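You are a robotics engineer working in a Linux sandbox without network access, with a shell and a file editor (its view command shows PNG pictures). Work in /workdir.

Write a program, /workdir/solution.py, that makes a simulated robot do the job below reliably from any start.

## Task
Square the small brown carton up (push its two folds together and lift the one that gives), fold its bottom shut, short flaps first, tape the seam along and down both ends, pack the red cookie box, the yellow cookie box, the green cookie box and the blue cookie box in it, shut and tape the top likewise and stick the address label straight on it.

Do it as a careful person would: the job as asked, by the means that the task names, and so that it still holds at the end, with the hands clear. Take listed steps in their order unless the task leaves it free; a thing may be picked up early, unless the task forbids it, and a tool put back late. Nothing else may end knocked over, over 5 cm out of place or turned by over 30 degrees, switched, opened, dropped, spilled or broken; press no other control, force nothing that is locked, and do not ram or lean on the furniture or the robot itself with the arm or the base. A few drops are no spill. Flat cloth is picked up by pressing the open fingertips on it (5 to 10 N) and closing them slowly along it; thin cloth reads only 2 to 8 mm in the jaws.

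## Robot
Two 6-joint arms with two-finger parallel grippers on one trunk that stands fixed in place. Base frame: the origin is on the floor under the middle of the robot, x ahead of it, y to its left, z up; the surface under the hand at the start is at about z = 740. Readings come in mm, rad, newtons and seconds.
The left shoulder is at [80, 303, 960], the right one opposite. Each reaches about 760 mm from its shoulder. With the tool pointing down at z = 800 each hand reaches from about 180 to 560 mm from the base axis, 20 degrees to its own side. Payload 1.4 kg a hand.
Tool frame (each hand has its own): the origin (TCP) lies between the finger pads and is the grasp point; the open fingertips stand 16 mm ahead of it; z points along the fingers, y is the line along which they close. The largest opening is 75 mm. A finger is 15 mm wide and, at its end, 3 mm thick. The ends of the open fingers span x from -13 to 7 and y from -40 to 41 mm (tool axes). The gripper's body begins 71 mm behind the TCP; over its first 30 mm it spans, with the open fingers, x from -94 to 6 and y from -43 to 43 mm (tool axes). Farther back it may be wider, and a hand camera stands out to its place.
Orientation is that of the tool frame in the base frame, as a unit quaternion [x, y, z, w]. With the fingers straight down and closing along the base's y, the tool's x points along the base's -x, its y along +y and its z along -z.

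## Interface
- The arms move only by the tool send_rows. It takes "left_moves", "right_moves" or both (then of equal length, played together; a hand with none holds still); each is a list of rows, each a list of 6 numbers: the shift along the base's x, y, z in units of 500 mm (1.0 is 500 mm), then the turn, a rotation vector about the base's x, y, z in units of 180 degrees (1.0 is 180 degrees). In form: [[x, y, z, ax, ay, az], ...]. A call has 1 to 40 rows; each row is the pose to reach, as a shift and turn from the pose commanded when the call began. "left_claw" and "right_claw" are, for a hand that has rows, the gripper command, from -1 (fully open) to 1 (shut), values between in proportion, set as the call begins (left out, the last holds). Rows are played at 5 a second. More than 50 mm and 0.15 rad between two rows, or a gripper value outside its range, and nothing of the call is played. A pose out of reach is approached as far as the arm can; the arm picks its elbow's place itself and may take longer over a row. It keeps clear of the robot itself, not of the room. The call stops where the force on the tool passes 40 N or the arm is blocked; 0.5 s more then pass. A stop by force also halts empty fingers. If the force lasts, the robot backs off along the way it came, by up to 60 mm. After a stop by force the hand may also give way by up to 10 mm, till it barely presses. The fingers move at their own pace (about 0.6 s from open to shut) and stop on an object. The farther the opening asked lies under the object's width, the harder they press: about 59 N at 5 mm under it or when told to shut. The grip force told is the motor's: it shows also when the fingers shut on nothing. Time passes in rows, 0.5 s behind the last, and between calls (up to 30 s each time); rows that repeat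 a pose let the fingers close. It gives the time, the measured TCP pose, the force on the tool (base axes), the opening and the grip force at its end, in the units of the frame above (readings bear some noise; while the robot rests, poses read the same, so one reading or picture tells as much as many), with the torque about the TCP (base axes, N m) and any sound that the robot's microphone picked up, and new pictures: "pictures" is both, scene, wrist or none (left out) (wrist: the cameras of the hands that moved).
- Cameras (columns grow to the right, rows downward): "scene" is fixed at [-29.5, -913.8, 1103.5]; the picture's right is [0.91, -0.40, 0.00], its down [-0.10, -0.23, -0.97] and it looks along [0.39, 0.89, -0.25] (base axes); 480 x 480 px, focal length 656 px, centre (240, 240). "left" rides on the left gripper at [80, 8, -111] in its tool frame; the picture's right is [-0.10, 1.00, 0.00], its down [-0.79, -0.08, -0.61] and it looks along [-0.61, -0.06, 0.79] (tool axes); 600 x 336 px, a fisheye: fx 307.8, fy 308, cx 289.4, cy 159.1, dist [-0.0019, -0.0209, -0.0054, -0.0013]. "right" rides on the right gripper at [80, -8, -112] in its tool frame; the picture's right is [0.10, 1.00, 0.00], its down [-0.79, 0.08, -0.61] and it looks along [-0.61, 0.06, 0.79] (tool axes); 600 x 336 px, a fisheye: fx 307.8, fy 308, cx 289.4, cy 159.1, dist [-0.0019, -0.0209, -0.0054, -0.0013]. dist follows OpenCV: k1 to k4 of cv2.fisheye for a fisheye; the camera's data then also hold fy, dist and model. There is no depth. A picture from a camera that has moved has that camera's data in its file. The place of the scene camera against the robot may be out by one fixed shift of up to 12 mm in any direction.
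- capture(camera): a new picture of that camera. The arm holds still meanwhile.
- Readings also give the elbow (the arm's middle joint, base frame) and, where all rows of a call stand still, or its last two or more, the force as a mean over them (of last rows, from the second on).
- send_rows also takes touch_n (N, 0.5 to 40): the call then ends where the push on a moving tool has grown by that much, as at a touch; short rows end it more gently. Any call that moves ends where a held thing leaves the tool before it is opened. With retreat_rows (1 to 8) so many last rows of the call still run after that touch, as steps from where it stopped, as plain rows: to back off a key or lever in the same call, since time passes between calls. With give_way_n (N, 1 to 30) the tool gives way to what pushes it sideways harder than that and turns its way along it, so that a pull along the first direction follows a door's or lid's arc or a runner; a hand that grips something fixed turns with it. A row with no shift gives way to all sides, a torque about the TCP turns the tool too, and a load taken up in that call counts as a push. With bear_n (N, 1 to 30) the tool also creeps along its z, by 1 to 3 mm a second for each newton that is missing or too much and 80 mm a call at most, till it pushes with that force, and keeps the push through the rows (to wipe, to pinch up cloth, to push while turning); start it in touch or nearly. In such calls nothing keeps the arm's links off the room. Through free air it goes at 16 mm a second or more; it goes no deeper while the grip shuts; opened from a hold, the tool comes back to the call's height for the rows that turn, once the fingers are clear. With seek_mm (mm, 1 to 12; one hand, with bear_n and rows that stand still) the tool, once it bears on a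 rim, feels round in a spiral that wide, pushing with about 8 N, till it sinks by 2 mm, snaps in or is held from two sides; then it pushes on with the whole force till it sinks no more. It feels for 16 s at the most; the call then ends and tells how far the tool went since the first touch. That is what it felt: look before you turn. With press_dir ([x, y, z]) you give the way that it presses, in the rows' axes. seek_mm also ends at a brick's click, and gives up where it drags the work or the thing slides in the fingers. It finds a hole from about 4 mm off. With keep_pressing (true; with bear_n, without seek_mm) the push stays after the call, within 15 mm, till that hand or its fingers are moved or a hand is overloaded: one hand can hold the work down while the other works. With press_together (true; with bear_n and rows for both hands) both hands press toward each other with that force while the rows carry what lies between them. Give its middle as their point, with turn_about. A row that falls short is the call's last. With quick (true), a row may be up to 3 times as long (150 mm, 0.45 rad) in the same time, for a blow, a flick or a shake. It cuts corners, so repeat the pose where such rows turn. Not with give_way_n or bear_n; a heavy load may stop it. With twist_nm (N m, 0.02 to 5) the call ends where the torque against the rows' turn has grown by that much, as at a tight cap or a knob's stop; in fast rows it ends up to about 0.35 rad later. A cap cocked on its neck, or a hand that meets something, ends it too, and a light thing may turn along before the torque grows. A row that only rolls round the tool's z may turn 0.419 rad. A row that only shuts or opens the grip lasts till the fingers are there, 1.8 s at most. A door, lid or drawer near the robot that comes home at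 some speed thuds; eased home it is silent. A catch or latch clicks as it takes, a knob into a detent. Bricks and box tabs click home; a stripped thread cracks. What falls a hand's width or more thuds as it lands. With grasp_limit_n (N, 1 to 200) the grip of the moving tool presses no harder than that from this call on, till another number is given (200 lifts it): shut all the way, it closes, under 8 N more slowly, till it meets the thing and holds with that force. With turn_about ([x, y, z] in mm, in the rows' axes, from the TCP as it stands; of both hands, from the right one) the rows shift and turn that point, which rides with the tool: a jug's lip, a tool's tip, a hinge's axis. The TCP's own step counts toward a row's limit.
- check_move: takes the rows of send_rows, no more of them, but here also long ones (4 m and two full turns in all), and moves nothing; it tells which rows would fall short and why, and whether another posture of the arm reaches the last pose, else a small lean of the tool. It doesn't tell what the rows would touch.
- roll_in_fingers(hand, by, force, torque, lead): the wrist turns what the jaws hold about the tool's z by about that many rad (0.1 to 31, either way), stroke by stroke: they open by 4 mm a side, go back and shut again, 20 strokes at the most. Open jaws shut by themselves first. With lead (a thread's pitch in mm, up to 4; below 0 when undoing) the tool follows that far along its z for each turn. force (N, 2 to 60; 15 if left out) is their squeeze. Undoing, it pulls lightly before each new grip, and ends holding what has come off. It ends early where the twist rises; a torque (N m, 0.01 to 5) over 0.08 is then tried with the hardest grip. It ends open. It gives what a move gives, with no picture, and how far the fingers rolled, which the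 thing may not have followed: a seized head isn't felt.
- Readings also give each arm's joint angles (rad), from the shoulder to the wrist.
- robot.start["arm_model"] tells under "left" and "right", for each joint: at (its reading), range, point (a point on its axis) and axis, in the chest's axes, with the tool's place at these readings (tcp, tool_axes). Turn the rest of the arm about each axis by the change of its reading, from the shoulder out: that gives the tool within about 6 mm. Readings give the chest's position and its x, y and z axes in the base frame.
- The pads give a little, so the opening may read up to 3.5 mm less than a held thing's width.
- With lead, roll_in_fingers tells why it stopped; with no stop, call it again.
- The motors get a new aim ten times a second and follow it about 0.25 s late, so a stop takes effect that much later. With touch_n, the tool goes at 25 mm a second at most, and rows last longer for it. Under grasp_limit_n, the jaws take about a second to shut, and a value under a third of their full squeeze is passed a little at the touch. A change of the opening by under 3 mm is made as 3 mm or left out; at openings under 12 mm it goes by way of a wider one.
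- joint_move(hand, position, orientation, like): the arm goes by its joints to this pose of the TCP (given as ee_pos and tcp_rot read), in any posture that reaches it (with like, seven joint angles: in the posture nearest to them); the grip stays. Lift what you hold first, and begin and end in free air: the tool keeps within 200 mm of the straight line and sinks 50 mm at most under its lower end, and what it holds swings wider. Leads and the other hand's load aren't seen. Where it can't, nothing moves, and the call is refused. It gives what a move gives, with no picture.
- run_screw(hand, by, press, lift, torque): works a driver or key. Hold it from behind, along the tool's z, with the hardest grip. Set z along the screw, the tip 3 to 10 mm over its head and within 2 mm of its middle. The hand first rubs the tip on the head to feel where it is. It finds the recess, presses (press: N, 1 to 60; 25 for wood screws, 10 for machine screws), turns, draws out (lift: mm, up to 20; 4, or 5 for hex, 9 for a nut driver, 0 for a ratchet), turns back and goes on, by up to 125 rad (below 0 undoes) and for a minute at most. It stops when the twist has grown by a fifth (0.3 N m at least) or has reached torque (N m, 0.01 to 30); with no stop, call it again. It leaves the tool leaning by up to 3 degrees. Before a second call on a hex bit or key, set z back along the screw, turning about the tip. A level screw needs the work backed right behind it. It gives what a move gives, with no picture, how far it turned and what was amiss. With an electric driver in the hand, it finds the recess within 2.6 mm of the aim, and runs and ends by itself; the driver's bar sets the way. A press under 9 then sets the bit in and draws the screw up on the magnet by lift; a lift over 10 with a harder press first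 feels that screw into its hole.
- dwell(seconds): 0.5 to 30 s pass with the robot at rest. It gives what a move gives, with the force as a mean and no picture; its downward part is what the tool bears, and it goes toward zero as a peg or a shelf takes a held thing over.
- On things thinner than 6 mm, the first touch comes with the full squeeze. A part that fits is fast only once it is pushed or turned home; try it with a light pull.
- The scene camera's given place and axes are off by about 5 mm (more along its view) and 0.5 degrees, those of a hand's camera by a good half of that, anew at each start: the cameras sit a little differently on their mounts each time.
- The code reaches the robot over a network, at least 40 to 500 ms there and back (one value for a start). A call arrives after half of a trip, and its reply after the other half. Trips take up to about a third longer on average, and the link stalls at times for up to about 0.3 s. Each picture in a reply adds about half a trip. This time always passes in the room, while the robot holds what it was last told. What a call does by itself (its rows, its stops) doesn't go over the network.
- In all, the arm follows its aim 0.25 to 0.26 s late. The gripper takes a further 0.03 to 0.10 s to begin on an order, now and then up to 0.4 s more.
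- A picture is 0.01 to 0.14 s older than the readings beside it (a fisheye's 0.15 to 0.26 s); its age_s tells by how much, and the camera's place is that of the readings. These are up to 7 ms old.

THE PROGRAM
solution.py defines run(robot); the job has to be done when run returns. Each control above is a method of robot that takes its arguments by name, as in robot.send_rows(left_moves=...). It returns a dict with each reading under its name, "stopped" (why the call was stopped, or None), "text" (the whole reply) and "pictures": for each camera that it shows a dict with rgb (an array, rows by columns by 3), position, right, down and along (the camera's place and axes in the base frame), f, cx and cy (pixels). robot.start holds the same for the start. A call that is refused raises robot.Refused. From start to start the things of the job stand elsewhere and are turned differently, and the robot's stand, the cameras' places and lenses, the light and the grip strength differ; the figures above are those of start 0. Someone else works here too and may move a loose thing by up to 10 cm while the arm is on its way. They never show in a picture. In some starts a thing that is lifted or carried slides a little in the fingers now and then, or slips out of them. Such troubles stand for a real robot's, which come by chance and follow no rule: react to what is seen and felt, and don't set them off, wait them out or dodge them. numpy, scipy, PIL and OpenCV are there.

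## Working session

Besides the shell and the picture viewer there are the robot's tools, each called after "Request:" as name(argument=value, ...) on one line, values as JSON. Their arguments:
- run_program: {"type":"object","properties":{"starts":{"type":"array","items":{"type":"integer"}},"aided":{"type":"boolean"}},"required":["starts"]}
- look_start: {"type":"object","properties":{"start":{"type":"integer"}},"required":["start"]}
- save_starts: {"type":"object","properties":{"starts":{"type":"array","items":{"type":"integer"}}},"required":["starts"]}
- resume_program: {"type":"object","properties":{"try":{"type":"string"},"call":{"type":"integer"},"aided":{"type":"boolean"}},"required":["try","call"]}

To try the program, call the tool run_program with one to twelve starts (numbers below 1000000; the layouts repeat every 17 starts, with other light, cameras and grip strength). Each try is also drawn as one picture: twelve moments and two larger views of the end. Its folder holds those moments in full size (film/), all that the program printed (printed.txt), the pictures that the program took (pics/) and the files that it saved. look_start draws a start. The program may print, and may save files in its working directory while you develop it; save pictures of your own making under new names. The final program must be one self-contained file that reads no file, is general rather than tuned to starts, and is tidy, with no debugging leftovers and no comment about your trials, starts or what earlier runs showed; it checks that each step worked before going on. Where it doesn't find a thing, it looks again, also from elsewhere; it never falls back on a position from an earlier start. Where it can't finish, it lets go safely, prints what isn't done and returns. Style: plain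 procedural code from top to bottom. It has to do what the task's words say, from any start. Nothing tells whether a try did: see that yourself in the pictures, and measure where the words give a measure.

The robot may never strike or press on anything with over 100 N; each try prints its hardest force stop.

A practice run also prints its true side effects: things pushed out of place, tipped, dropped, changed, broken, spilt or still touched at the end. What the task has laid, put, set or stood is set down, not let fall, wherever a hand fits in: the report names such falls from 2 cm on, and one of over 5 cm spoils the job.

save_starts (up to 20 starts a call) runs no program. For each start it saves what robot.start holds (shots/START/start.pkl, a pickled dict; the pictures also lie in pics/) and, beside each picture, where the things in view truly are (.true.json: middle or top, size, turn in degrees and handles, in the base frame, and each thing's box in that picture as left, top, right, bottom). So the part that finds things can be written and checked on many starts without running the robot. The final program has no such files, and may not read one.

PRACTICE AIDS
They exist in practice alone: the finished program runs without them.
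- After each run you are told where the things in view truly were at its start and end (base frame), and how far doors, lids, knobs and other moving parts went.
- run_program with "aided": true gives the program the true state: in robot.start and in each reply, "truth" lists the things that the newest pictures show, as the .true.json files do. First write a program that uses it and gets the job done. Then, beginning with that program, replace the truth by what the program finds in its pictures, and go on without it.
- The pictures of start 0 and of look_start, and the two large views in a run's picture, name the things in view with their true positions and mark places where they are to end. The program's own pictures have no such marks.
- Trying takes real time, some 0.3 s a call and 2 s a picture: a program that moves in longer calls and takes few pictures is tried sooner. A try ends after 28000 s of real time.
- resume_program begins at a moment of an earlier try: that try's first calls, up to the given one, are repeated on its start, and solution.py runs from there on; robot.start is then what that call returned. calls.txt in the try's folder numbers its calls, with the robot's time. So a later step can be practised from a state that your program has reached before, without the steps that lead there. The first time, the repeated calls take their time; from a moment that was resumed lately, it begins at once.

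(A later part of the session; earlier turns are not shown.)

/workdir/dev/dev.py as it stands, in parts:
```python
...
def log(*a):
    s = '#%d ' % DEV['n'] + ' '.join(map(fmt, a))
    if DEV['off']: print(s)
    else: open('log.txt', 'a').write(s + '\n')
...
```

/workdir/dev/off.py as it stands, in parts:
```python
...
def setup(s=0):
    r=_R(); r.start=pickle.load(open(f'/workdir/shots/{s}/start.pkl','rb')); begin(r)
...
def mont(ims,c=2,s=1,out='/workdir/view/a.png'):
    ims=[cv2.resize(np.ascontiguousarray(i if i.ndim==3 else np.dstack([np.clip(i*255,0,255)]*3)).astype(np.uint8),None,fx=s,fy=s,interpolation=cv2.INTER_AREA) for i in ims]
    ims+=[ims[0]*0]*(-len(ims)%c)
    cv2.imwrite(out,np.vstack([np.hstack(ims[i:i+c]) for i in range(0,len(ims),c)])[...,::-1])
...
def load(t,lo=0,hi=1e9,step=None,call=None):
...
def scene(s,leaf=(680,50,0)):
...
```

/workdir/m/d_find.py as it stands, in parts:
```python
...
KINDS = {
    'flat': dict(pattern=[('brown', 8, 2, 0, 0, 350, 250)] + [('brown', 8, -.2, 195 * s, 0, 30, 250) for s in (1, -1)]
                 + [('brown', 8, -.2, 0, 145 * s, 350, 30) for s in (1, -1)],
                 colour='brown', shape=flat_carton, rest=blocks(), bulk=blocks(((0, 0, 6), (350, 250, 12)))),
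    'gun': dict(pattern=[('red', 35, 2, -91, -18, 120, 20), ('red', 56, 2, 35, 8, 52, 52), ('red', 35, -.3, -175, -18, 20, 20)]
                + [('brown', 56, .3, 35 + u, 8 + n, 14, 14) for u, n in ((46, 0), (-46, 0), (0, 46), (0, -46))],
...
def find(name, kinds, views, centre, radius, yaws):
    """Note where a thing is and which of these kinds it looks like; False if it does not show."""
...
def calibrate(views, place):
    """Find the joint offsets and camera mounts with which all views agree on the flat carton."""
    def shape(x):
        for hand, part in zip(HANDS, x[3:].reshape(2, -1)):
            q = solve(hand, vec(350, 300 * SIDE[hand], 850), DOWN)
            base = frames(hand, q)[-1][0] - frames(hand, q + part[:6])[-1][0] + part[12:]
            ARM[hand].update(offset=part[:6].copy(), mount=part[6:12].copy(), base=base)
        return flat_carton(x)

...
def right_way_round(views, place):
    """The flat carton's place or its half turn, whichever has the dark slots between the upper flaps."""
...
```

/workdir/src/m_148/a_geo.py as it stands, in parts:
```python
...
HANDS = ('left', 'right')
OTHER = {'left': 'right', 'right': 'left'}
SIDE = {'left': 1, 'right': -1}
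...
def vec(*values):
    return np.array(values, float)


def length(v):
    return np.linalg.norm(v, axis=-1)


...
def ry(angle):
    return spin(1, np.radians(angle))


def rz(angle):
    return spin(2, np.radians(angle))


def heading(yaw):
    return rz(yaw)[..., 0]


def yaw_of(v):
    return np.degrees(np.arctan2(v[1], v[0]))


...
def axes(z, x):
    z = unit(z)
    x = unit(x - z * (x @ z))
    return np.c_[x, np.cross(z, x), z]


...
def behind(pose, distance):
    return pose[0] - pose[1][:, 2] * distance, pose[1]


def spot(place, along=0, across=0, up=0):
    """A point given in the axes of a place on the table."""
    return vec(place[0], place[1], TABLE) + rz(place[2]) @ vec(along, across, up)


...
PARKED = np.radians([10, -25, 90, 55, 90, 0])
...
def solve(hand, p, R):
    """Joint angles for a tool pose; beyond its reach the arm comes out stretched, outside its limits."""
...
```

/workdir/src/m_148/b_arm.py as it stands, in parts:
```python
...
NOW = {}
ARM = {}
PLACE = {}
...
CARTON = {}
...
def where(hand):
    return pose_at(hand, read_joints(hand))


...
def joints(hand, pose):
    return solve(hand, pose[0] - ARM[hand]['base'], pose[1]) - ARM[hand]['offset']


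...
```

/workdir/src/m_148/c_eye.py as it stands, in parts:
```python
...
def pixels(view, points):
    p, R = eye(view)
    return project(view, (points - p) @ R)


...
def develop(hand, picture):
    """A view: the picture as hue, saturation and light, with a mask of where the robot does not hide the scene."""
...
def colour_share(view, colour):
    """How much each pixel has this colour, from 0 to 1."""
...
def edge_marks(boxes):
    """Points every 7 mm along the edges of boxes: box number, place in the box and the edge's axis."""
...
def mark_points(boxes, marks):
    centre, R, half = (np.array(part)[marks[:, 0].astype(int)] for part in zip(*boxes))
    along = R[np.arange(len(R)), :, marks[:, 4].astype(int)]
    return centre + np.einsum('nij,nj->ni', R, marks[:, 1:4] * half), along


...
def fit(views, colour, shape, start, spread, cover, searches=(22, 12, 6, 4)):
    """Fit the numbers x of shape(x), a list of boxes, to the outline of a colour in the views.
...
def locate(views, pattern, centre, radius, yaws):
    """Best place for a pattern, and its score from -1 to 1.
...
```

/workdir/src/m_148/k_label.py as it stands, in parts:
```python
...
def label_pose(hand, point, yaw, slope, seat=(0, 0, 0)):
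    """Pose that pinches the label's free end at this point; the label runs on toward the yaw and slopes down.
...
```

```bash
cd /workdir && for d in runs/14[5-8]_*; do echo $d $(grep -h "hangs" $d/log.txt | cut -c1-120); done
```

```text
runs/145_start0
runs/145_start1
runs/145_start10
runs/145_start13
runs/145_start3
runs/145_start6
runs/145_start7
runs/145_start9
runs/146_start100
runs/146_start101
runs/146_start102
runs/146_start103
runs/146_start104
runs/146_start105
runs/146_start106
runs/146_start107
runs/146_start108
runs/146_start109
runs/147_start101
runs/147_start102 #523 hangs [0.9 -2.3 1.2 10.5] 0.53 [385. 47. 927.] y1.0 t51 (array([411.5, -21.5, 791. ]), np.float64(-89.1533259761385
runs/147_start105
runs/147_start106
runs/147_start110 #546 hangs [1.1 0.7 0.2 10.9] 0.45 [369. 53. 913.] y4.0 t52 (array([407.5, -21.5, 791. ]), np.float64(-86.33581567925928
runs/147_start111 #544 hangs [1.4 -2.9 -0.2 10.5] 0.63 [372. 49. 914.] y2.0 t52 (array([405., -22., 791.]), np.float64(-87.16588898369349)
runs/147_start112 #520 hangs [4.5 -0.6 1.2 9.6] 0.79 [376. 48. 913.] y4.0 t52 (array([408.5, -24.5, 791. ]), np.float64(-86.33581567925928
runs/147_start113 #550 hangs [2.6 -1.7 0.8 9.9] 0.85 [377. 48. 914.] y3.0 t52 (array([409.5, -22.5, 791. ]), np.float64(-86.33581567925928
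runs/147_start114 #519 hangs [1. -3.4 0.1 10.8] 0.40 [380. 54. 913.] y2.0 t52 (array([412.5, -22.5, 791. ]), np.float64(-86.89833597013154
runs/147_start115 #533 hangs [2.9 -1.4 0.5 10.2] 0.63 [374. 51. 918.] y2.0 t51 (array([410.5, -20.5, 791. ]), np.float64(-87.4614554016012
runs/147_start116 #531 hangs [0. -4.7 -0.7 10.8] 0.44 [377. 58. 913.] y4.0 t51 (array([408.5, -20.5, 791. ]), np.float64(-85.7740018220415
runs/147_start117 #558 hangs [0. -2.6 0.8 10.7] 0.53 [388. 50. 917.] y2.0 t51 (array([417. , -20.5, 791. ]), np.float64(-87.74320607354893
runs/148_start118 #592 hangs [1.2 0.5 1.1 10.6] 0.53 [372. 49. 914.] y4.0 t52 (array([406., -22., 791.]), np.float64(-86.03534527714389))
runs/148_start119 #519 hangs [0.4 -1.1 0.3 10.6] 0.45 [379. 48. 915.] y0.0 t52 (array([406.5, -23.5, 791. ]), np.float64(-89.7177570637291
runs/148_start120 #522 hangs [1.6 -3.1 -0.3 10.4] 0.59 [382. 48. 914.] y0.0 t52 (array([409.5, -23.5, 791. ]), np.float64(-88.589059179617
runs/148_start122 #523 hangs [0.7 -3.5 -0.2 10.4] 0.67 [376. 49. 916.] y3.0 t52 (array([408. , -22.5, 791. ]), np.float64(-86.054813770962
runs/148_start123 #547 hangs [0.6 -0.6 1.8 10.8] 0.44 [376. 47. 914.] y3.0 t52 (array([410.5, -23.5, 791. ]), np.float64(-88.0250659891180
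runs/148_start124 #533 hangs [0.8 -2.3 0.4 10.7] 0.46 [380. 49. 915.] y2.0 t52 (array([409. , -22.5, 791. ]), np.float64(-87.7432060735489
runs/148_start125 #543 hangs [2.8 -2.2 0.1 10.6] 0.49 [380. 52. 912.] y3.0 t51 (array([410.5, -21.5, 791. ]), np.float64(-86.8983359701315
runs/148_start126 #511 hangs [0.5 -0.6 1.2 11. ] 0.42 [370. 54. 912.] y3.0 t52 (array([405.5, -23.5, 791. ]), np.float64(-87.4614554016012
runs/148_start127 #564 hangs [1.6 -0.4 0.2 10.8] 0.42 [375. 58. 912.] y3.0 t52 (array([411. , -15.5, 791. ]), np.float64(-86.0548137709624
runs/148_start128 #535 hangs [0. -1.3 0.7 11. ] 0.39 [375. 50. 907.] y4.0 t51 (array([410. , -23.5, 791. ]), np.float64(-86.6169942086694)
runs/148_start129 #510 hangs [3.8 -0. 0.3 9.7] 0.77 [376. 48. 913.] y4.0 t52 (array([409.5, -22.5, 791. ]), np.float64(-85.21300087904999)
runs/148_start135 #601 hangs [1.1 -1.3 0.7 10.7] 0.49 [379. 47. 912.] y0.0 t52 (array([409.5, -24.5, 791. ]), np.float64(-89.1533259761385grep: runs/146_start100/log.txt: No such file or directory
grep: runs/146_start101/log.txt: No such file or directory
grep: runs/146_start102/log.txt: No such file or directory
grep: runs/146_start103/log.txt: No such file or directory
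grep: runs/146_start104/log.txt: No such file or directory
grep: runs/146_start105/log.txt: No such file or directory
grep: runs/146_start106/log.txt: No such file or directory
grep: runs/146_start107/log.txt: No such file or directory
grep: runs/146_start108/log.txt: No such file or directory
grep: runs/146_start109/log.txt: No such file or directory
```

```bash
cd /workdir && sed -n 1,110p m/d_find.py; sed -n 140,172p m/d_find.py; grep -n "label\|peeled" runs/147_start116/log.txt | cut -c1-200; cat tools/fin
```

```text
# ---------------------------------------------------------------- finding the things

COOKIES = ('red', 'yellow', 'green', 'blue')
SURE = .42


def flat_carton(place):
    """Boxes of the flat carton; the place is its middle, and its yaw points to the fold that gives."""
    boxes = [block(place, (u, 0, z), size) for u, z, size in (
        (-75, 1.5, (194, 250, 3)), (75, 9.7, (194, 250, 3)), (-75, 3, (200, 100, 6)), (75, 8.2, (200, 100, 6)))]
    return boxes + [(spot(place, u, 0, z), rz(place[2]) @ ry(-2), vec(72, 122, 1.5)) for u, z in ((-100, 7.1), (100, 4.1))]


def leaflet(place):
    """The leaning leaflet with its prop; the place is its middle, and its yaw points to its back."""
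    return [(spot(place, 0, 0, 133), rz(place[2]) @ ry(36), vec(6, 215, 168)), block(place, (50, 0, 65), (100, 430, 130))]


def blocks(*parts):
    return lambda place: [block(place, centre, size) for centre, size in parts]


def red_of_gun(place):
    hub = [(spot(place, 35, 8, 55), rz(place[2] + yaw), vec(36.5, 15.1, 1)) for yaw in range(0, 180, 45)]
    return hub + [block(place, (-91, -18, 29), (124, 22, 26))]


def cookie_kinds(name):
    """How a cookie box looks with its print up, with its print down, on its side and on its end."""
    def kind(size, pattern):
        lengthwise, middle = vec(*size) == 84, Z * size[2] / 2
        return dict(pattern=pattern + [(name, size[2], -.4, 0, (size[1] / 2 + 7) * s, 60, 8) for s in (1, -1)],
                    colour=name, shape=blocks((middle, np.where(lengthwise, 70, size))), bulk=blocks((middle, size)),
                    rest=blocks(*[(middle + 38.6 * s * lengthwise, np.where(lengthwise, 7, size)) for s in (1, -1)]),
                    searches=(22, 12, 7, 6), top=size[2], views=2)

    def ends(height, width):
        return [('brown', height, .4, 39 * s, 0, 4, width - 6) for s in (1, -1)]

    printed = [('grey', 38, 1.5, 0, 0, 44, 26)] + [(name, 38, 1, u, n, 10, 14) for u in (-28, 28) for n in (-18, 18)]
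    return [kind((84, 54, 38), printed + ends(38, 54)),
            kind((84, 54, 38), [(name, 38, 3, 0, 0, 66, 50)] + ends(38, 54)),
            kind((84, 38, 54), [(name, 54, 3, 0, 0, 66, 34)] + ends(54, 38)),
            kind((54, 38, 84), [('brown', 84, 2, 0, 0, 50, 34), (name, 10, 2, 0, 0, 50, 34)])]


# How each thing looks: a pattern of patches to locate it, the colour and shape to fit, its other parts, its bulk.
KINDS = {
    'flat': dict(pattern=[('brown', 8, 2, 0, 0, 350, 250)] + [('brown', 8, -.2, 195 * s, 0, 30, 250) for s in (1, -1)]
                 + [('brown', 8, -.2, 0, 145 * s, 350, 30) for s in (1, -1)],
                 colour='brown', shape=flat_carton, rest=blocks(), bulk=blocks(((0, 0, 6), (350, 250, 12)))),
    'gun': dict(pattern=[('red', 35, 2, -91, -18, 120, 20), ('red', 56, 2, 35, 8, 52, 52), ('red', 35, -.3, -175, -18, 20, 20)]
                + [('brown', 56, .3, 35 + u, 8 + n, 14, 14) for u, n in ((46, 0), (-46, 0), (0, 46), (0, -46))],
                colour='red', shape=red_of_gun, rest=blocks(((28, 8, 27), (124, 90, 53))),
                bulk=blocks(((-88, -18, 22), (132, 26, 44)), ((30, 8, 29), (122, 112, 58)), ((118, -35, 29), (72, 60, 58)))),
    'label': dict(pattern=[('pale', 75, 3, 0, 0, 112, 74), ('pale', 75, -1, 71, 0, 22, 110)]
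                  + [('pale', 75, -1, 14, 49 * s, 88, 16) for s in (1, -1)] + [('grey', 75, 1, 26, 0, 116, 116)],
                  colour='pale', shape=blocks(((0, 0, 75), (114, 76, .2))), rest=blocks(),
                  bulk=blocks(((26, 0, 37), (118, 120, 75)), ((0, 0, 75), (114, 76, 2)))),
    'leaflet': dict(pattern=[('brown', z, w, u, n, 30, b) for z, u, row in ((190, 41, (155, 50, -55, -160)), (115, -13, (155, 50, -55)),
                                                                          (40, -68, (102, -104)))
                             for middle in row for w, n, b in ((1, middle, 50), (-.4, middle - 55, 16), (-.4, middle + 55, 16))],
                    bulk=leaflet),
    **{name: cookie_kinds(name)[0] for name in COOKIES},
}


def put(name, place):
    PLACE[name] = vec(place[0], place[1], wrap(place[2]))
    SOLID[name] = KINDS[name]['bulk'](place)


def around(name):
    """Boxes of all other things."""
    return [box for other in set(SOLID) - {name, 'table', 'unknown', 'wall'} for box in SOLID[other]]


def fitted(name, kind, views, place):
    """The place near this one at which a thing of this kind fits the views, and how well."""
    kind = {'spread': (10, 10, 10), 'searches': (22, 12, 6, 4), **kind}
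    share = 1
    if 'shape' in kind:
        place, share = fit(views, kind['colour'], kind['shape'], np.r_[place, 0][:len(kind['spread'])], vec(*kind['spread']),
                           lambda x: kind['rest'](x) + around(name), kind['searches'])
    log(name, kind.get('top', ''), place, share, miss(name, place))  #D
    return place, share


def confirm(name, views, place, sure=SURE):
    """Note where a thing is, if it shows in the views at about this place."""
    place, share = fitted(name, KINDS[name], views, place)
    if share > sure:
        put(name, place)
    return share > sure


def find(name, kinds, views, centre, radius, yaws):
    """Note where a thing is and which of these kinds it looks like; False if it does not show."""
    best = 0
    for kind in kinds:
        place, score = locate(views, kind['pattern'], centre, radius, yaws)
        if score < .45 - .25 * (name == 'carton') or len(kinds) > 1: log('score', name, place, score)  #D
        if score > kind.get('least', .2):
            place, share = fitted(name, kind, views, place)
            if share > SURE and share + score > best:
                best, KINDS[name] = share + score, kind
                put(name, place)
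    return best > 0


def sweep(hand):
    """Views of this hand's side of the table from high up."""
    views = []
    for swing, reach, yaw in ((25, 270, 95), (25, 270, 25), (-5, 260, -5), (-5, 400, -5), (-35, 400, -35), (-45, 280, -45)):
        travel(hand, (shoulder(hand) + heading(SIDE[hand] * swing) * reach + Z * 5, ori(SIDE[hand] * yaw)), jaw=75, hold=1)
        views.append(look(hand))
    return views


def table_views(hands):
    views = []
    for hand in hands:
        for other in set(hands) - {hand}:
            make_way(other)
        for x, y in ((300, 430), (520, 350), (520, 80), (330, 120)):
            views += look_from(hand, vec(x, y * SIDE[hand], TABLE), vec(-100, 0, 330))
    return views


def near_views(target, hands, fewest):
    """Yields a growing list of views that the nearest of these hands takes of a point."""
    hand, *others = sorted(hands, key=lambda hand: length(target - shoulder(hand)))
    for other in others:
        make_way(other)
    views = []
    for turn in (0, 60, -60):
        views += look_from(hand, target, heading(yaw_of(shoulder(hand) - target) + turn) * 130 + Z * 300, earlier=views)
        if views and (len(views) >= fewest or turn < 0):
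            yield views


def sight(name, yaws=range(0, 360, 5), hands=HANDS):
    """Look at a thing again with a free hand: from near by, from elsewhere and at last all over the table."""
13:#64 label  [481.8 -395.3 14.6] 0.60 miss [-3.2 1.7 0.6]
356:#511 == 14 sticking the label on t 1084 cpu 56
357:#514 label  [484.5 -397.7 14.8] 0.96 miss [-0.5 -0.7 0.8]
358:#517 label  [482.1 -397.8 15.1] 1.00 miss [-2.9 -0.8 1.1]
359:#522 peeled [473. -399. 911.] y-76.0 t47
#!/usr/bin/env python3
# fin TRY...: the large end view of the scene from film.png
import sys,cv2,numpy as np
ims=[cv2.imread(f'/workdir/runs/{t}/film.png')[650:1000,140:520] for t in sys.argv[1:]]
c=min(len(ims),3); ims+=[ims[0]*0]*(-len(ims)%c)
im=np.vstack([np.hstack(ims[i:i+c]) for i in range(0,len(ims),c)])
cv2.imwrite('/workdir/view/a.png',cv2.resize((255*(im/255.)**.8).astype(np.uint8),None,fx=1.25,fy=1.25,interpolation=cv2.INTER_CUBIC))
```

```bash
cd /workdir && cat > /tmp/b.py <<'E'
import cv2,numpy as np,glob,json,os
ims=[]
for d in sorted(glob.glob('runs/149_*')):
    fs=sorted(glob.glob(d+'/pics/*.png'))
    # the picture just before the pinch: camera low, near the feeder
    best=None
    for f in fs[-30:]:
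        j=json.load(open(f[:-4]+'.json'))
        if abs(j['along'][2])<.75 and abs(j['position'][1])>250 and j['position'][2]<1000: best=f if best is None else best
    if best is None: print(d,'none'); continue
    j=json.load(open(best[:-4]+'.json')); print(best,np.round(j['position']),np.round(j['along'],2))
    im=cv2.imread(best)[:200,100:500].copy(); cv2.putText(im,d[-3:],(5,190),0,.8,(0,255,255),2); ims.append(im)
ims+=[ims[0]*0]*(-len(ims)%3)
cv2.imwrite('view/a.png',np.vstack([np.hstack(ims[i:i+3]) for i in range(0,len(ims),3)]))
E
python3 /tmp/b.py
```

```text
runs/149_start130/pics/695_right.png [ 269. -301.  947.] [ 0.49 -0.77 -0.41]
runs/149_start131/pics/590_right.png [ 399. -308.  944.] [ 0.65 -0.6  -0.47]
runs/149_start132/pics/589_right.png [ 210. -365.  956.] [ 0.58 -0.61 -0.54]
runs/149_start133/pics/645_right.png [ 299. -356.  942.] [ 0.75 -0.46 -0.48]
runs/149_start134/pics/565_right.png [ 380. -316.  953.] [ 0.73 -0.55 -0.4 ]
runs/149_start136/pics/561_right.png [ 212. -347.  947.] [ 0.61 -0.58 -0.53]
runs/149_start137/pics/562_right.png [ 324. -315.  947.] [ 0.63 -0.61 -0.49]
runs/149_start139/pics/576_right.png [ 249. -332.  946.] [ 0.72 -0.55 -0.42]
runs/149_start140/pics/623_right.png [ 269. -388.  942.] [ 0.66 -0.62 -0.44]
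runs/149_start141/pics/577_right.png [ 447. -263.  952.] [ 0.5  -0.74 -0.46]
runs/149_start142/pics/605_right.png [ 340. -300.  948.] [ 0.68 -0.59 -0.44]
runs/149_start143/pics/549_right.png [ 308. -380.  947.] [ 0.77 -0.45 -0.46]
```

View /workdir/view/a.png

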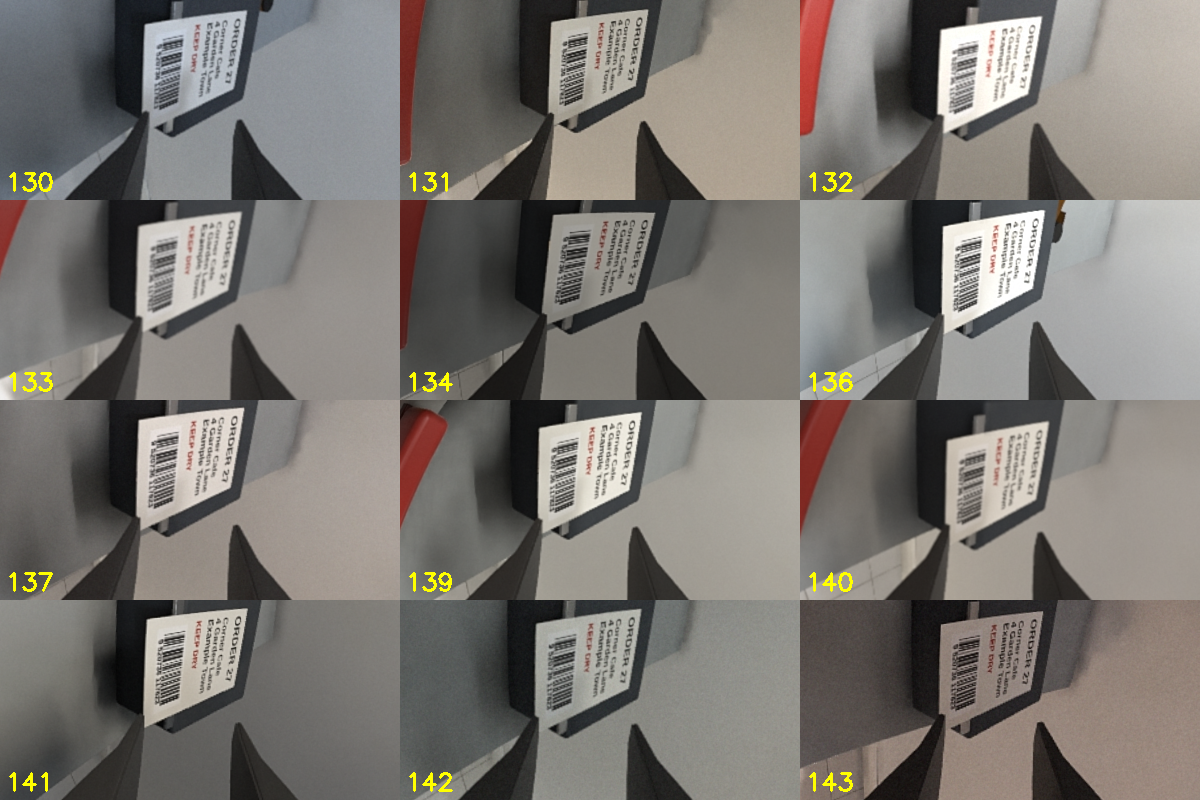

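```bash
cd /workdir && cat > /tmp/b.py <<'E'
import cv2,numpy as np,glob,json,os
ims=[]
for d in sorted(glob.glob('runs/149_*')):
    fs=sorted(glob.glob(d+'/pics/*.png'))
    best=None
    for k,f in list(enumerate(fs))[-30:]:
        j=json.load(open(f[:-4]+'.json'))
        if abs(j['along'][2])<.75 and abs(j['position'][1])>250 and j['position'][2]<1000: best=k if best is None else best
    k=best+1
    while 'left' in fs[k+1]: k+=1
    best=fs[k]
    j=json.load(open(best[:-4]+'.json')); print(best,np.round(j['position']),np.round(j['along'],2))
    im=cv2.imread(best)[:220,100:500].copy(); cv2.putText(im,d[-3:],(5,210),0,.8,(0,255,255),2); ims.append(im)
ims+=[ims[0]*0]*(-len(ims)%3)
cv2.imwrite('view/a.png',np.vstack([np.hstack(ims[i:i+3]) for i in range(0,len(ims),3)]))
E
python3 /tmp/b.py
```

```text
runs/149_start130/pics/708_left.png [ 367.  170. 1130.] [ 0.32 -0.38 -0.87]
runs/149_start131/pics/604_left.png [ 378.  166. 1142.] [ 0.24 -0.34 -0.91]
runs/149_start132/pics/603_left.png [ 354.  164. 1131.] [ 0.4  -0.34 -0.85]
runs/149_start133/pics/659_left.png [ 342.  172. 1118.] [ 0.46 -0.44 -0.77]
runs/149_start134/pics/578_left.png [ 369.  155. 1133.] [ 0.32 -0.34 -0.89]
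runs/149_start136/pics/575_left.png [ 380.  159. 1138.] [ 0.27 -0.34 -0.9 ]
runs/149_start137/pics/576_left.png [ 360.  157. 1134.] [ 0.32 -0.34 -0.89]
runs/149_start139/pics/590_left.png [ 378.  155. 1141.] [ 0.25 -0.32 -0.91]
runs/149_start140/pics/636_left.png [ 361.  150. 1132.] [ 0.34 -0.33 -0.88]
runs/149_start141/pics/591_left.png [ 359.  162. 1129.] [ 0.35 -0.37 -0.86]
runs/149_start142/pics/619_left.png [ 378.  159. 1138.] [ 0.26 -0.33 -0.91]
runs/149_start143/pics/562_left.png [ 350.  162. 1127.] [ 0.43 -0.4  -0.81]
```

View /workdir/view/a.png

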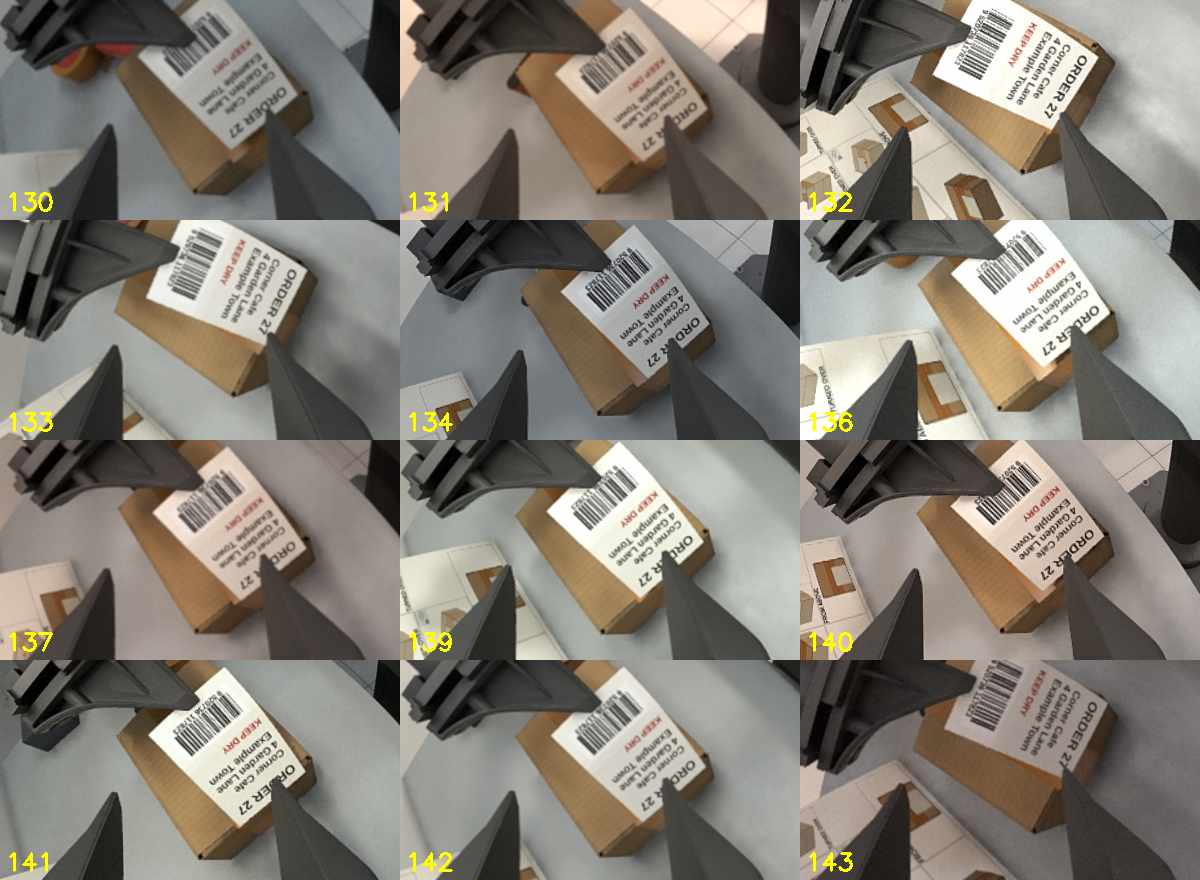

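```bash
cd /workdir && cat > /tmp/a.py <<'E'
exec(open('/workdir/dev/off.py').read())
import json
ims=[]
for f in ('133/pics/659','132/pics/603','143/pics/562','139/pics/590'):
    rgb0=cv2.imread(f'/workdir/runs/149_start{f}_left.png')[...,::-1]
    rgb = cv2.GaussianBlur(rgb0.astype(np.float32), (0, 0), .7)
    op=np.ones(rgb.shape[:2]); op[125:,110:490]=0; op[:110,:270]=0; op[rgb.max(2)<14]=0
    tint = -np.diff(np.log(rgb + 4), axis=2)
    dull = (length(tint) < .35) & (op > 0)
    light = np.log(rgb.mean(2) + 4)
    cast, level = (.7 * np.median(tint[dull], 0), np.percentile(light[dull], 60))
    v=dict(hue=yaw_of((tint - cast).T).T, saturation=length(tint - cast), light=light - level)
    print(f,cast*100,level)
    ims+=[rgb0[:200,150:470],colour_share(v,'grey')[:200,150:470],colour_share(v,'pale')[:200,150:470]]
mont(ims,3)
E
tools/o
```

```text
133/pics/659 [-0.8  1.9] 5.061204
132/pics/603 [0.3 2.6] 5.2597365
143/pics/562 [3.9 1.2] 4.8053455
139/pics/590 [-1.6  3.1] 5.2529774
```

View /workdir/view/a.png

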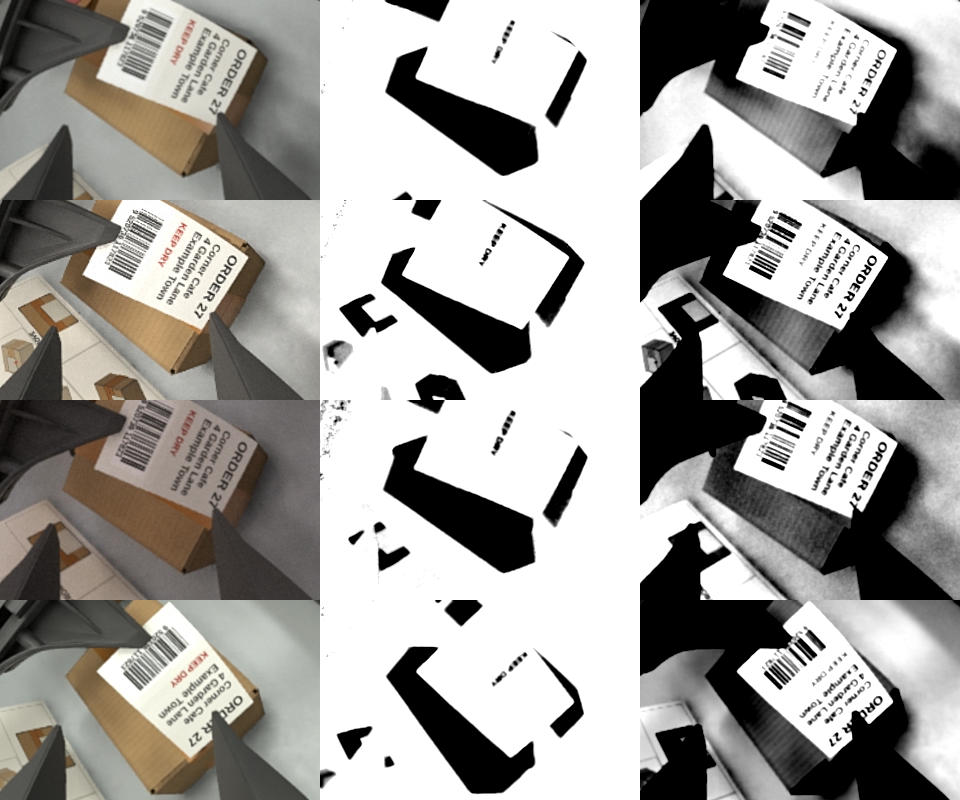

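```bash
cd /workdir && cat m/b_arm.py; grep -n "def sight_carton" -A22 m/*.py
```

```text
# ---------------------------------------------------------------- moving
# All poses are true ones: the joint offsets that the cameras find are taken out on the way to the robot.

ROBOT = {}
NOW = {}
ARM = {}
PLACE = {}
SOLID = {}
CARTON = {}
GUN = {}
ROOM = {}


class Slipped(RuntimeError):
    """A held thing has left the fingers."""


class Halted(RuntimeError):
    """The robot has kept a hand from its pose, for too much force or too little room."""


def ask(control, **arguments):
    reply = getattr(ROBOT['link'], control)(**arguments)
    NOW.update(reply, sounds=NOW['sounds'] + (reply.get('heard') or ''))
    return reply


def heard():
    """The sounds since they were last asked for."""
    sounds, NOW['sounds'] = NOW['sounds'], ''
    return sounds


def begin(robot):
    ROBOT['link'] = robot
    for store in (NOW, ARM, PLACE, SOLID, CARTON, GUN, ROOM):
        store.clear()
    NOW.update(robot.start, sounds='')
    for hand in HANDS:
        ARM[hand] = dict(offset=np.zeros(6), base=np.zeros(3), mount=np.zeros(6), load=np.zeros((0, 4)), holds=False)
        rest(hand)
    SOLID['table'] = [block((0, 0, 0), (0, 0, -200), (4000, 4000, 400))]
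    SOLID['trunk'] = [block((0, 0, 0), (0, 0, 100), (350, 1000, 80)), block((0, 0, 0), (10, 0, 600), (100, 90, 1000))]
    # The arms keep out of what the cameras do not see: both sides of the table and the room beside the left shoulder.
    SOLID['wall'] = [block((0, 0, 0), (x, y, 500), (3000, 400, 1000)) for x, y in ((0, 800), (0, -800), (-1350, 600))]


def read_joints(hand):
    return np.delete(NOW[hand + '_joint angles'], 2)


def pose_at(hand, q):
    p, R = frames(hand, q + ARM[hand]['offset'])[-1]
    return p + ARM[hand]['base'], R


def where(hand):
    return pose_at(hand, read_joints(hand))


def aim(hand):
    return ARM[hand]['aim'][:2]


def opening(hand):
    return NOW[hand + '_opening']


def joints(hand, pose):
    return solve(hand, pose[0] - ARM[hand]['base'], pose[1]) - ARM[hand]['offset']


def slack(hand, pose):
    """Degrees that the tightest joint has left at this pose."""
    q = joints(hand, pose)
    return np.degrees(np.minimum(q - LOW, HIGH - q).min())


def rest(hand):
    """Take the measured pose as the commanded one, as the robot does after a stop."""
    sent = vec(*NOW[hand + '_ee_pos']), Rotation.from_quat(NOW[hand + '_tcp_rot']).as_matrix(), 0
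    ARM[hand].update(sent=sent, aim=where(hand) + (0,), drift=np.zeros(6))


def pushing(hand, pose, *loads):
    """The pose with the preload at which the soft joints exert these (point, force) loads."""
    links = frames(hand, joints(hand, pose) + ARM[hand]['offset'])
    torque = [sum(np.cross(at - ARM[hand]['base'] - p, force) for at, force in loads) @ R[:, k]
              for (p, R), k in zip(links, JOINT_AXES)]
    return pose[0], pose[1], torque * senses(hand) / STIFFNESS


def leaning(hand, pose, press, pull=np.zeros(3)):
    """The pose with its fingertips pressing down and pulling."""
    return pushing(hand, pose, (behind(pose, -16)[0], pull - press * Z))


def pieces(starts, ends, step, turn):
    """Cut the moves of the hands into equally many pieces of at most step mm and turn degrees."""
    count = max(max(length(ends[h][0] - starts[h][0]) / step,
                    np.degrees(length(rotvec(ends[h][1] @ starts[h][1].T))) / turn) for h in ends)
    return [{h: between(starts[h], ends[h], s) for h in ends} for s in np.linspace(0, 1, int(count) + 2)[1:]]


def make_rows(goals, step, turn, pace=48):
    """Rows that go straight through the goals, each a {hand: pose}, and lead the joints by their friction.

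    Each row gives, for each hand, the pose to send, the pose aimed at, the way the joints drift and the goal's number.
    """
    rows = [{h: ARM[h] for h in goals[0]}]
    before = {h: joints(h, aim(h)) + ARM[h]['aim'][2] for h in goals[0]}
    for number, goal in enumerate(goals):
        goal = {h: (tuple(pose) + (0,))[:3] for h, pose in goal.items()}
        for piece in pieces({h: rows[-1][h]['aim'] for h in goal}, goal, step, turn):
            raw, drift = {}, {}
            for h, pose in piece.items():
                if slack(h, pose) < -6:
                    log('REACH', h, pose[0], np.degrees(joints(h, pose)))  #D
                    raise RuntimeError(f'a pose lies out of the {h} arm\'s reach')
                watch(h, pose)  #D
                q = joints(h, pose) + pose[2]
                drift[h] = np.clip(rows[-1][h]['drift'] + (q - before[h]) / np.radians(.2), -1, 1)
                before[h] = q
                raw[h] = frames(h, np.clip(q + FRICTION * drift[h], LOW + .026, HIGH - .026))[-1] + (0,)
            rows += [{h: dict(sent=sent[h], aim=piece[h], drift=drift[h], goal=number) for h in goal}
                     for sent in pieces({h: rows[-1][h]['sent'] for h in goal}, raw, pace, 8.3)]
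    return rows[1:]


def as_moves(rows):
    return {h + '_moves': [np.r_[(row[h]['sent'][0] - p) / 500, rotvec(row[h]['sent'][1] @ R.T) / np.pi].tolist() for row in rows]
            for h in rows[0] for p, R, _ in [ARM[h]['sent']]}


def allowed(*goals):
    """Whether the robot itself would go through these goals."""
    return 'fall short' not in ask('check_move', **as_moves(make_rows(goals, 44, 8)[:40]))['text']


def move(*goals, step=35, turn=7, pace=48, hold=0, leeway=15, jaws=None, **options):
    """Go straight through the goals, each a {hand: pose}; pace limits a row's length with its preload.

    Raises Slipped or Halted if the robot stops on the way. It goes on where open fingers merely part from a thing
    or a row falls short within the leeway, and a careful move that meets too much force is tried once more at a creep.
    """
    for h in jaws or {}:
        ARM[h]['holds'] = False
    rows = make_rows(goals, step, turn, pace)
    rows += rows[-1:] * hold
    claws = {h + '_claw': float(1 - width / 37.5) for h, width in (jaws or {}).items()}
    while rows:
        reply = ask('send_rows', **as_moves(rows[:40]), **claws, **options)
        short = re.search(r'(\w+) hand out of reach.*?row (\d+)(.*)', reply['text'])
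        stop = re.search(r'row (\d+) \((\w+) hand\): the (held thing|force|arm was blocked)', reply['stopped'] or '')
        if not (reply['stopped'] or short):
            for h, row in rows[:40][-1].items():
                ARM[h].update(row)
            del rows[:40]
            continue
        aims = {h: ARM[h]['aim'] for h in HANDS}
        for h in HANDS if reply['stopped'] else rows[0]:
            rest(h)
        if not reply['stopped']:
            hand, number = short[1], int(short[2])
            for h, row in rows[number - 1].items():
                ARM[h]['aim'] = row['aim']
            ahead = [row[hand]['goal'] for row in rows[number:] if row[hand]['aim'] is not ARM[hand]['aim']]
            if length(where(hand)[0] - aim(hand)[0]) > leeway * (1 + step / 15 * bool(ahead)):
                rest(hand)
                raise Halted(f'the {hand} hand fell short{short[3]}')
            goals = goals[ahead[0]:] if ahead else []
        elif stop and stop[3] == 'held thing' and ARM[stop[2]]['holds']:
            raise Slipped(f'a thing slipped from the {stop[2]} hand')
        elif stop and (stop[3] == 'held thing' or step < 25 and pace > 4):
            goals = [{**aims, **goal} for goal in goals[rows[:int(stop[1])][-1][next(iter(rows[0]))]['goal']:]]
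            pace = pace if stop[3] == 'held thing' else 4
        else:
            raise Halted(f'a move was stopped ({reply["stopped"]})')
        rows = make_rows(goals, step, turn, pace) if goals else []
        rows += rows[-1:] * hold


def go(hand, *poses, jaw=None, **options):
    move(*[{hand: pose} for pose in poses], jaws=None if jaw is None else {hand: jaw}, **options)


def shift(hand, by, **options):
    go(hand, (aim(hand)[0] + by, aim(hand)[1]), **options)


def grip(hand, width, force=200):
    """Set the jaws where the hand stands; gives the opening that they come to."""
    if ask('send_rows', **{hand + '_moves': [[0.] * 6] * 4, hand + '_claw': float(1 - width / 37.5)}, grasp_limit_n=force)['stopped']:
        for h in HANDS:
            rest(h)
    ARM[hand]['holds'] = width == 0
    return opening(hand)


def body(hand, q, width=None):
    """Balls of the upper arm, of the forearm, and of the hand with what it holds."""
    links = [(p + ARM[hand]['base'], R) for p, R in frames(hand, q + ARM[hand]['offset'])]
    tool = np.r_[hand_balls(opening(hand) if width is None else width), ARM[hand]['load']]
    return arm_balls(links) + (carried(links[-1], tool),)


def gaps(hand, q, width=None, ignore=()):
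    """Distances of the arm from itself and from each thing that is known, for one set of joint angles or many."""
    upper, fore, tool = body(hand, q, width)
    balls = np.concatenate([fore, tool], -2)
    found = [ball_gap(tool, upper)]
    if 'arm' not in ignore:
        other = np.concatenate(body(OTHER[hand], joints(OTHER[hand], aim(OTHER[hand]))))
        found.append(ball_gap(np.concatenate([upper, balls], -2), other) - 25)
    for name in sorted(set(SOLID) - set(ignore)):
        found.append(np.min([box_distance(balls[..., :3], box) - balls[..., 3] for box in SOLID[name]], (0, -1)))
    return np.stack(found, -1)


def clearance(hand, q, width=None, ignore=()):
    return gaps(hand, q, width, ignore).min(-1)


def fits(hand, poses, width, ignore=(), room=5, spare=4):
    """Whether the arm reaches all these poses and is clear there."""
    return (all(slack(hand, pose) > spare for pose in poses)
            and clearance(hand, np.array([joints(hand, pose) for pose in poses]), width, ignore).min() > room)


def route(hand, start, goal, width, room):
    """Joint-space corners of a way that keeps room mm clear, or less near its ends; None if there is none."""
    ends = [(pose_at(hand, q)[0], q, gaps(hand, q, width)) for q in (start, goal)]

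    def free(a, b):
        way = np.linspace(a, b, 3 + int(np.abs((b - a) * (2, 2, 2, 1, 1, .6)).max() / .06))
        p = pose_at(hand, way)[0]
        need = np.min([gap - 1.5 + room / 240 * (length(p - at) + 40 * length(way - q))[:, None] for at, q, gap in ends], 0)
        return all((gaps(hand, way[k::4], width) > np.minimum(need[k::4], room)).all() for k in range(min(4, len(way))))

    if free(start, goal):
        return [goal]
    dice = np.random.default_rng(0)
    vias = [joints(hand, (p + Z * up - R[:, 2] * back, R)) for p, R in (pose_at(hand, start), pose_at(hand, goal))
            for up in (0, 40, 90, 150) for back in (0, 40, 90) if up or back]
    corners = np.array([start, goal, joints(hand, (vec(300, 300 * SIDE[hand], 1010), ori(0, 15)))])
    vias = np.r_[vias, dice.dirichlet((1, 1, .6), 300) @ corners + dice.normal(0, 1, (300, 6)) * dice.uniform(.1, .6, (300, 1))]
    vias = np.clip(vias, LOW + .06, HIGH - .06)
    links = frames(hand, vias)
    wrist_ahead = ((links[4][0] - links[0][0]) * links[0][1][..., 0]).sum(1) > 90
    vias = vias[wrist_ahead & (clearance(hand, vias, width) > room)]
    near_start, near_goal = [], []
    for via in vias[np.argsort(length(vias - start) + length(vias - goal))][:90]:
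        a, b = free(start, via), free(via, goal)
        if a and b:
            return [via, goal]
        for first, second in [(via, v) for v in near_goal[-4:] if a] + [(v, via) for v in near_start[-4:] if b]:
            if free(first, second):
                return [first, second, goal]
        near_start += [via] * a
        near_goal += [via] * b
    return None


def travel(hand, pose, jaw=None, **options):
    """Go to a pose by the joints, round all that is in the way."""
    start, goal = joints(hand, aim(hand)), joints(hand, pose)
    width = max(opening(hand), jaw or 0)
    corners = next(filter(None, (route(hand, start, goal, width, room) for room in (28, 12, 3))), None)
    if corners is None:
        log('NO WAY', hand, pose[0], why(hand, start, width), why(hand, goal, width))  #D
        raise RuntimeError(f'the {hand} arm finds no free way')
    poses = []
    for a, b in zip([start] + corners, corners):
        p = pose_at(hand, np.linspace(a, b, 9))[0]
        count = int(max(8 * length(np.diff(p, axis=0)).max() / 40, length(b - a) / .2)) + 2
        poses += [pose_at(hand, q) for q in np.linspace(a, b, count)[1:]]
    go(hand, *[p + tuple(pose[2:]) for p in poses], jaw=jaw, **{'step': 44, 'turn': 8, **options})
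    if options.get('hold') and length(where(hand)[0] - aim(hand)[0]) > 8: log('lag', hand, where(hand)[0] - aim(hand)[0])  #D


def travel_both(poses, jaws=(0, 0)):
    """Take both hands to their poses, first the one that has last looked at the work."""
    for hand, jaw in sorted(zip(HANDS, jaws), key=lambda pair: pair[0] != NOW['view']['hand']):
        travel(hand, poses[hand], jaw)


def make_way(hand, jaw=None):
    if not ARM[hand]['holds']:
        travel(hand, pose_at(hand, PARKED), jaw)


m/h_flaps.py:24:def sight_carton(hand):
m/h_flaps.py-25-    return sight('carton', PLACE['carton'][2] + np.arange(-48, 49, 4), [hand])
m/h_flaps.py-26-
m/h_flaps.py-27-
m/h_flaps.py-28-def felt_place(hand):
m/h_flaps.py-29-    """Where the carton stands, by how far the hand that holds it has given way."""
m/h_flaps.py-30-    (p, R), (aimed_p, aimed_R) = where(hand), aim(hand)
m/h_flaps.py-31-    turn = np.degrees(rotvec(R @ aimed_R.T)[2])
m/h_flaps.py-32-    return vec(*(p + rz(turn) @ (spot(PLACE['carton']) - aimed_p))[:2], PLACE['carton'][2] + turn)
m/h_flaps.py-33-
m/h_flaps.py-34-
m/h_flaps.py-35-def holding(hand, side, place, fold=0):
m/h_flaps.py-36-    along, slant, radius = PINCHES[side]
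m/h_flaps.py-37-    return pinch(hand, hinge_of(place, side, along), place[2] + side, fold, slant, radius)
m/h_flaps.py-38-
m/h_flaps.py-39-
m/h_flaps.py-40-def hold_flap(hand, side, width):
m/h_flaps.py-41-    """Pinch an upright flap."""
m/h_flaps.py-42-    pose = holding(hand, side, PLACE['carton'])
m/h_flaps.py-43-    travel(hand, above(behind(pose, 25), 35), jaw=width)
m/h_flaps.py-44-    go(hand, pose, step=15, hold=1)
m/h_flaps.py-45-    if not .4 < grip(hand, 0) < 10:
m/h_flaps.py-46-        raise RuntimeError('the fingers missed a flap')
```

Request:
save_starts(starts=[133])

```text
shots/133: start.pkl, pics/000_scene.true.json, pics/000_right.true.json, pics/000_left.true.json
```

```bash
cd /workdir && cat runs/149_start133/pics/659_left.json; sed -n 111,139p m/d_find.py; sed -n 203,230p m/d_find.py; ls runs/149_start133/pics | grep png | head -40 | tr '\n' ' '
```

```text
{"position": [341.5, 172.0, 1117.9], "right": [-0.3809, 0.6901, -0.6154], "down": [0.8031, 0.5767, 0.1496], "along": [0.4582, -0.4372, -0.7739], "f": 307.8, "cx": 289.4, "cy": 159.1, "fy": 308.0, "dist": [-0.0019, -0.0209, -0.0054, -0.0013], "model": "fisheye", "age_s": 0.23}def calibrate(views, place):
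    """Find the joint offsets and camera mounts with which all views agree on the flat carton."""
    def shape(x):
        for hand, part in zip(HANDS, x[3:].reshape(2, -1)):
            q = solve(hand, vec(350, 300 * SIDE[hand], 850), DOWN)
            base = frames(hand, q)[-1][0] - frames(hand, q + part[:6])[-1][0] + part[12:]
            ARM[hand].update(offset=part[:6].copy(), mount=part[6:12].copy(), base=base)
        return flat_carton(x)

    per_arm = np.r_[np.radians([.7, .7, .7, 2.5, 2.5, 2.5]), 2, 2, 2, np.radians([.3, .3, .3]), 2.5, 2.5, 2.5]
    x, share = fit(views, 'brown', shape, np.r_[place, np.zeros(30)], np.r_[30, 30, 8, per_arm, per_arm],
                   lambda x: SOLID['trunk'], (45, 25, 12, 6, 4))
    shape(x)
    for hand in HANDS:
        ARM[hand]['aim'] = where(hand) + (0,)
    return x[:3], share


def right_way_round(views, place):
    """The flat carton's place or its half turn, whichever has the dark slots between the upper flaps."""
    def slot_light(place):
        points = np.array([[spot(place, u, s * n, 10) for u in range(-33, -16, 2)] for s in (1, -1) for n in range(58, 118, 6)])
        lines = np.concatenate([sample(view['light'], at)[sample(view['open'], at).min(1) > .99]
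                                for view in views for at in [pixels(view, points)]])
        return (lines.min(1) - lines.max(1)).sum() / (len(lines) + 1)

    return min((place, place + (0, 0, 180)), key=slot_light)


            chosen.append(qs[length((qs[:, None] - chosen) * (1, 1, 1, 1, 1, .5)).min(1).argmax()])
        for q in sorted(chosen[1:], key=lambda q: q[5]):
            if route(hand, joints(hand, aim(hand)), q, 75, 20):
                travel(hand, pose_at(hand, q), hold=1)
                views.append(look(hand))
        make_way(hand)
    place, share = calibrate(views, right_way_round(views, calibrate(views, place)[0]))
    log('cal', place, share, miss('flat', place))  #D
    for h in HANDS: log(h, np.degrees(ARM[h]['offset']), ARM[h]['base'], ARM[h]['mount'][:3], np.degrees(ARM[h]['mount'][3:]))  #D
    put('flat', place)
    for name in ('leaflet', 'gun', 'label') + COOKIES:
        PLACE[name] = place
        yaws = PLACE['leaflet'][2] + np.arange(-85, 86, 5) if name == 'label' else range(0, 360, 5)
        if not find(name, [KINDS[name]], views, (400, 50), 640, yaws):
            sight(name, yaws)
    del SOLID['unknown']
    mark_table()


def mark_table():
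    """Note the part of the table that may be used: it runs along the leaflet and reaches as far as the things lie."""
    boxes = [box for name in PLACE for box in SOLID[name]]
    near, right, _ = ((mark_points(boxes, edge_marks(boxes))[0] - spot(PLACE['leaflet'])) @ rz(PLACE['leaflet'][2])).min(0)
    ROOM['top'] = block(PLACE['leaflet'], (near / 2, right + 520, 0), (-near, 1040, 2000))
    GUN['home'] = PLACE['gun']


def on_table(place):
000_left.png 000_right.png 000_scene.png 004_right.png 006_right.png 009_right.png 011_right.png 014_right.png 016_right.png 021_left.png 023_left.png 026_left.png 028_left.png 031_left.png 033_left.png 036_left.png 038_left.png 041_left.png 043_left.png 046_left.png 048_left.png 051_left.png 053_left.png 056_left.png 060_right.png 062_right.png 065_right.png 067_right.png 070_right.png 072_right.png 075_right.png 077_right.png 080_right.png 085_left.png 095_left.png 098_left.png 108_left.png 111_left.png 121_left.png 124_left.png 
```

```bash
cd /workdir && cat > /tmp/a.py <<'E'
exec(open('/workdir/dev/off.py').read())
import json
scene(133%17); P=dict(PLACE)
setup(133)
st=pickle.load(open('/workdir/shots/133/start.pkl','rb'))
seat={h:develop(h,st['pictures'][h])['seat'] for h in HANDS}
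def view_of(f,other=None):
    h='left' if 'left' in f else 'right'
    j=json.load(open(f[:-4]+'.json')); j['rgb']=cv2.imread(f)[...,::-1].copy()
    R=axes(vec(*j['along']),vec(*j['right']))@seat[h][1].T; p=vec(*j['position'])-R@seat[h][0]
    NOW[h+'_joint angles']=np.insert(solve(h,p,R),2,0)
    NOW[OTHER[h]+'_joint angles']=np.insert(PARKED if other is None else other,2,0)
    return develop(h,j)
fs=[f for f in sorted(glob.glob('/workdir/runs/149_start133/pics/*.png')) if 0<int(f.split('/')[-1][:3])<=80]
views=[view_of(f) for f in fs]
place,score=locate(views, KINDS['flat']['pattern'], (400, 100), 320, range(0, 180, 4))
place, share = calibrate(views, right_way_round(views, calibrate(views, place)[0])); print(place,share)
cal={h:{k:ARM[h][k] for k in ('offset','mount','base')} for h in HANDS}
load('147_start116',0,0,step=14)
for h in HANDS: ARM[h].update(cal[h]); NOW[h+'_opening']=75
v=[view_of(f'/workdir/runs/149_start133/pics/{n}_left.png') for n in (652,654)]
print(find('carton',[KINDS['carton']],v,spot(PLACE['carton']),150,PLACE['carton'][2]+np.arange(-48,49,4)),PLACE['carton'])
hand='right'
pl=PLACE['carton']; arm=97*heading(51)
point = spot(pl, SIDE[hand] * (59 - arm[0] +50), -27, CARTON['rim'] + 3 + arm[1] + 30)
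pose=label_pose(hand, point, pl[2] + 90 - 90 * SIDE[hand], 40)
NOW['right_opening']=0
w=view_of('/workdir/runs/149_start133/pics/659_left.png',joints(hand,pose))
pickle.dump((cal,w,dict(NOW,view=None,pictures=None),pl),open('/tmp/133.pkl','wb'))
def hanging(x):
    p, R = behind(where(hand), -16)
    R = R @ axes(X, -SIDE[hand] * Y).T @ rz(x[2]) @ ry(x[3])
    return [(p + R @ vec(42 + x[0], x[1], 0), R, vec(57, 38, .1))]
x,share=fit([w],'grey',hanging,vec(0,0,0,11),vec(4,4,5,2),lambda x:[]); print(x,share)
im=cv2.resize(w['rgb']*(.6+.4*w['open'][...,None]),None,fx=2,fy=2).astype(np.uint8)
for xx,c in ((vec(0,0,0,11),(255,0,0)),(x,(0,0,255))):
    b=hanging(xx)
    for p in pixels(w,mark_points(b,edge_marks(b))[0]): cv2.circle(im,(p*2).astype(int).tolist(),2,c,-1)
mont([im[:400]],1)
E
tools/o
```

```text
[311.8  27.7 279.7] 0.9060626249167222
#0 carton 101 [407.4 -23.1 -85.5 1.8] 0.90 miss [-1.1 -2.6 0.3]
True [407.4 -23.1 -85.5]
[ 1.5 -1.7  0.9 10.7] 0.39473684210526316
```

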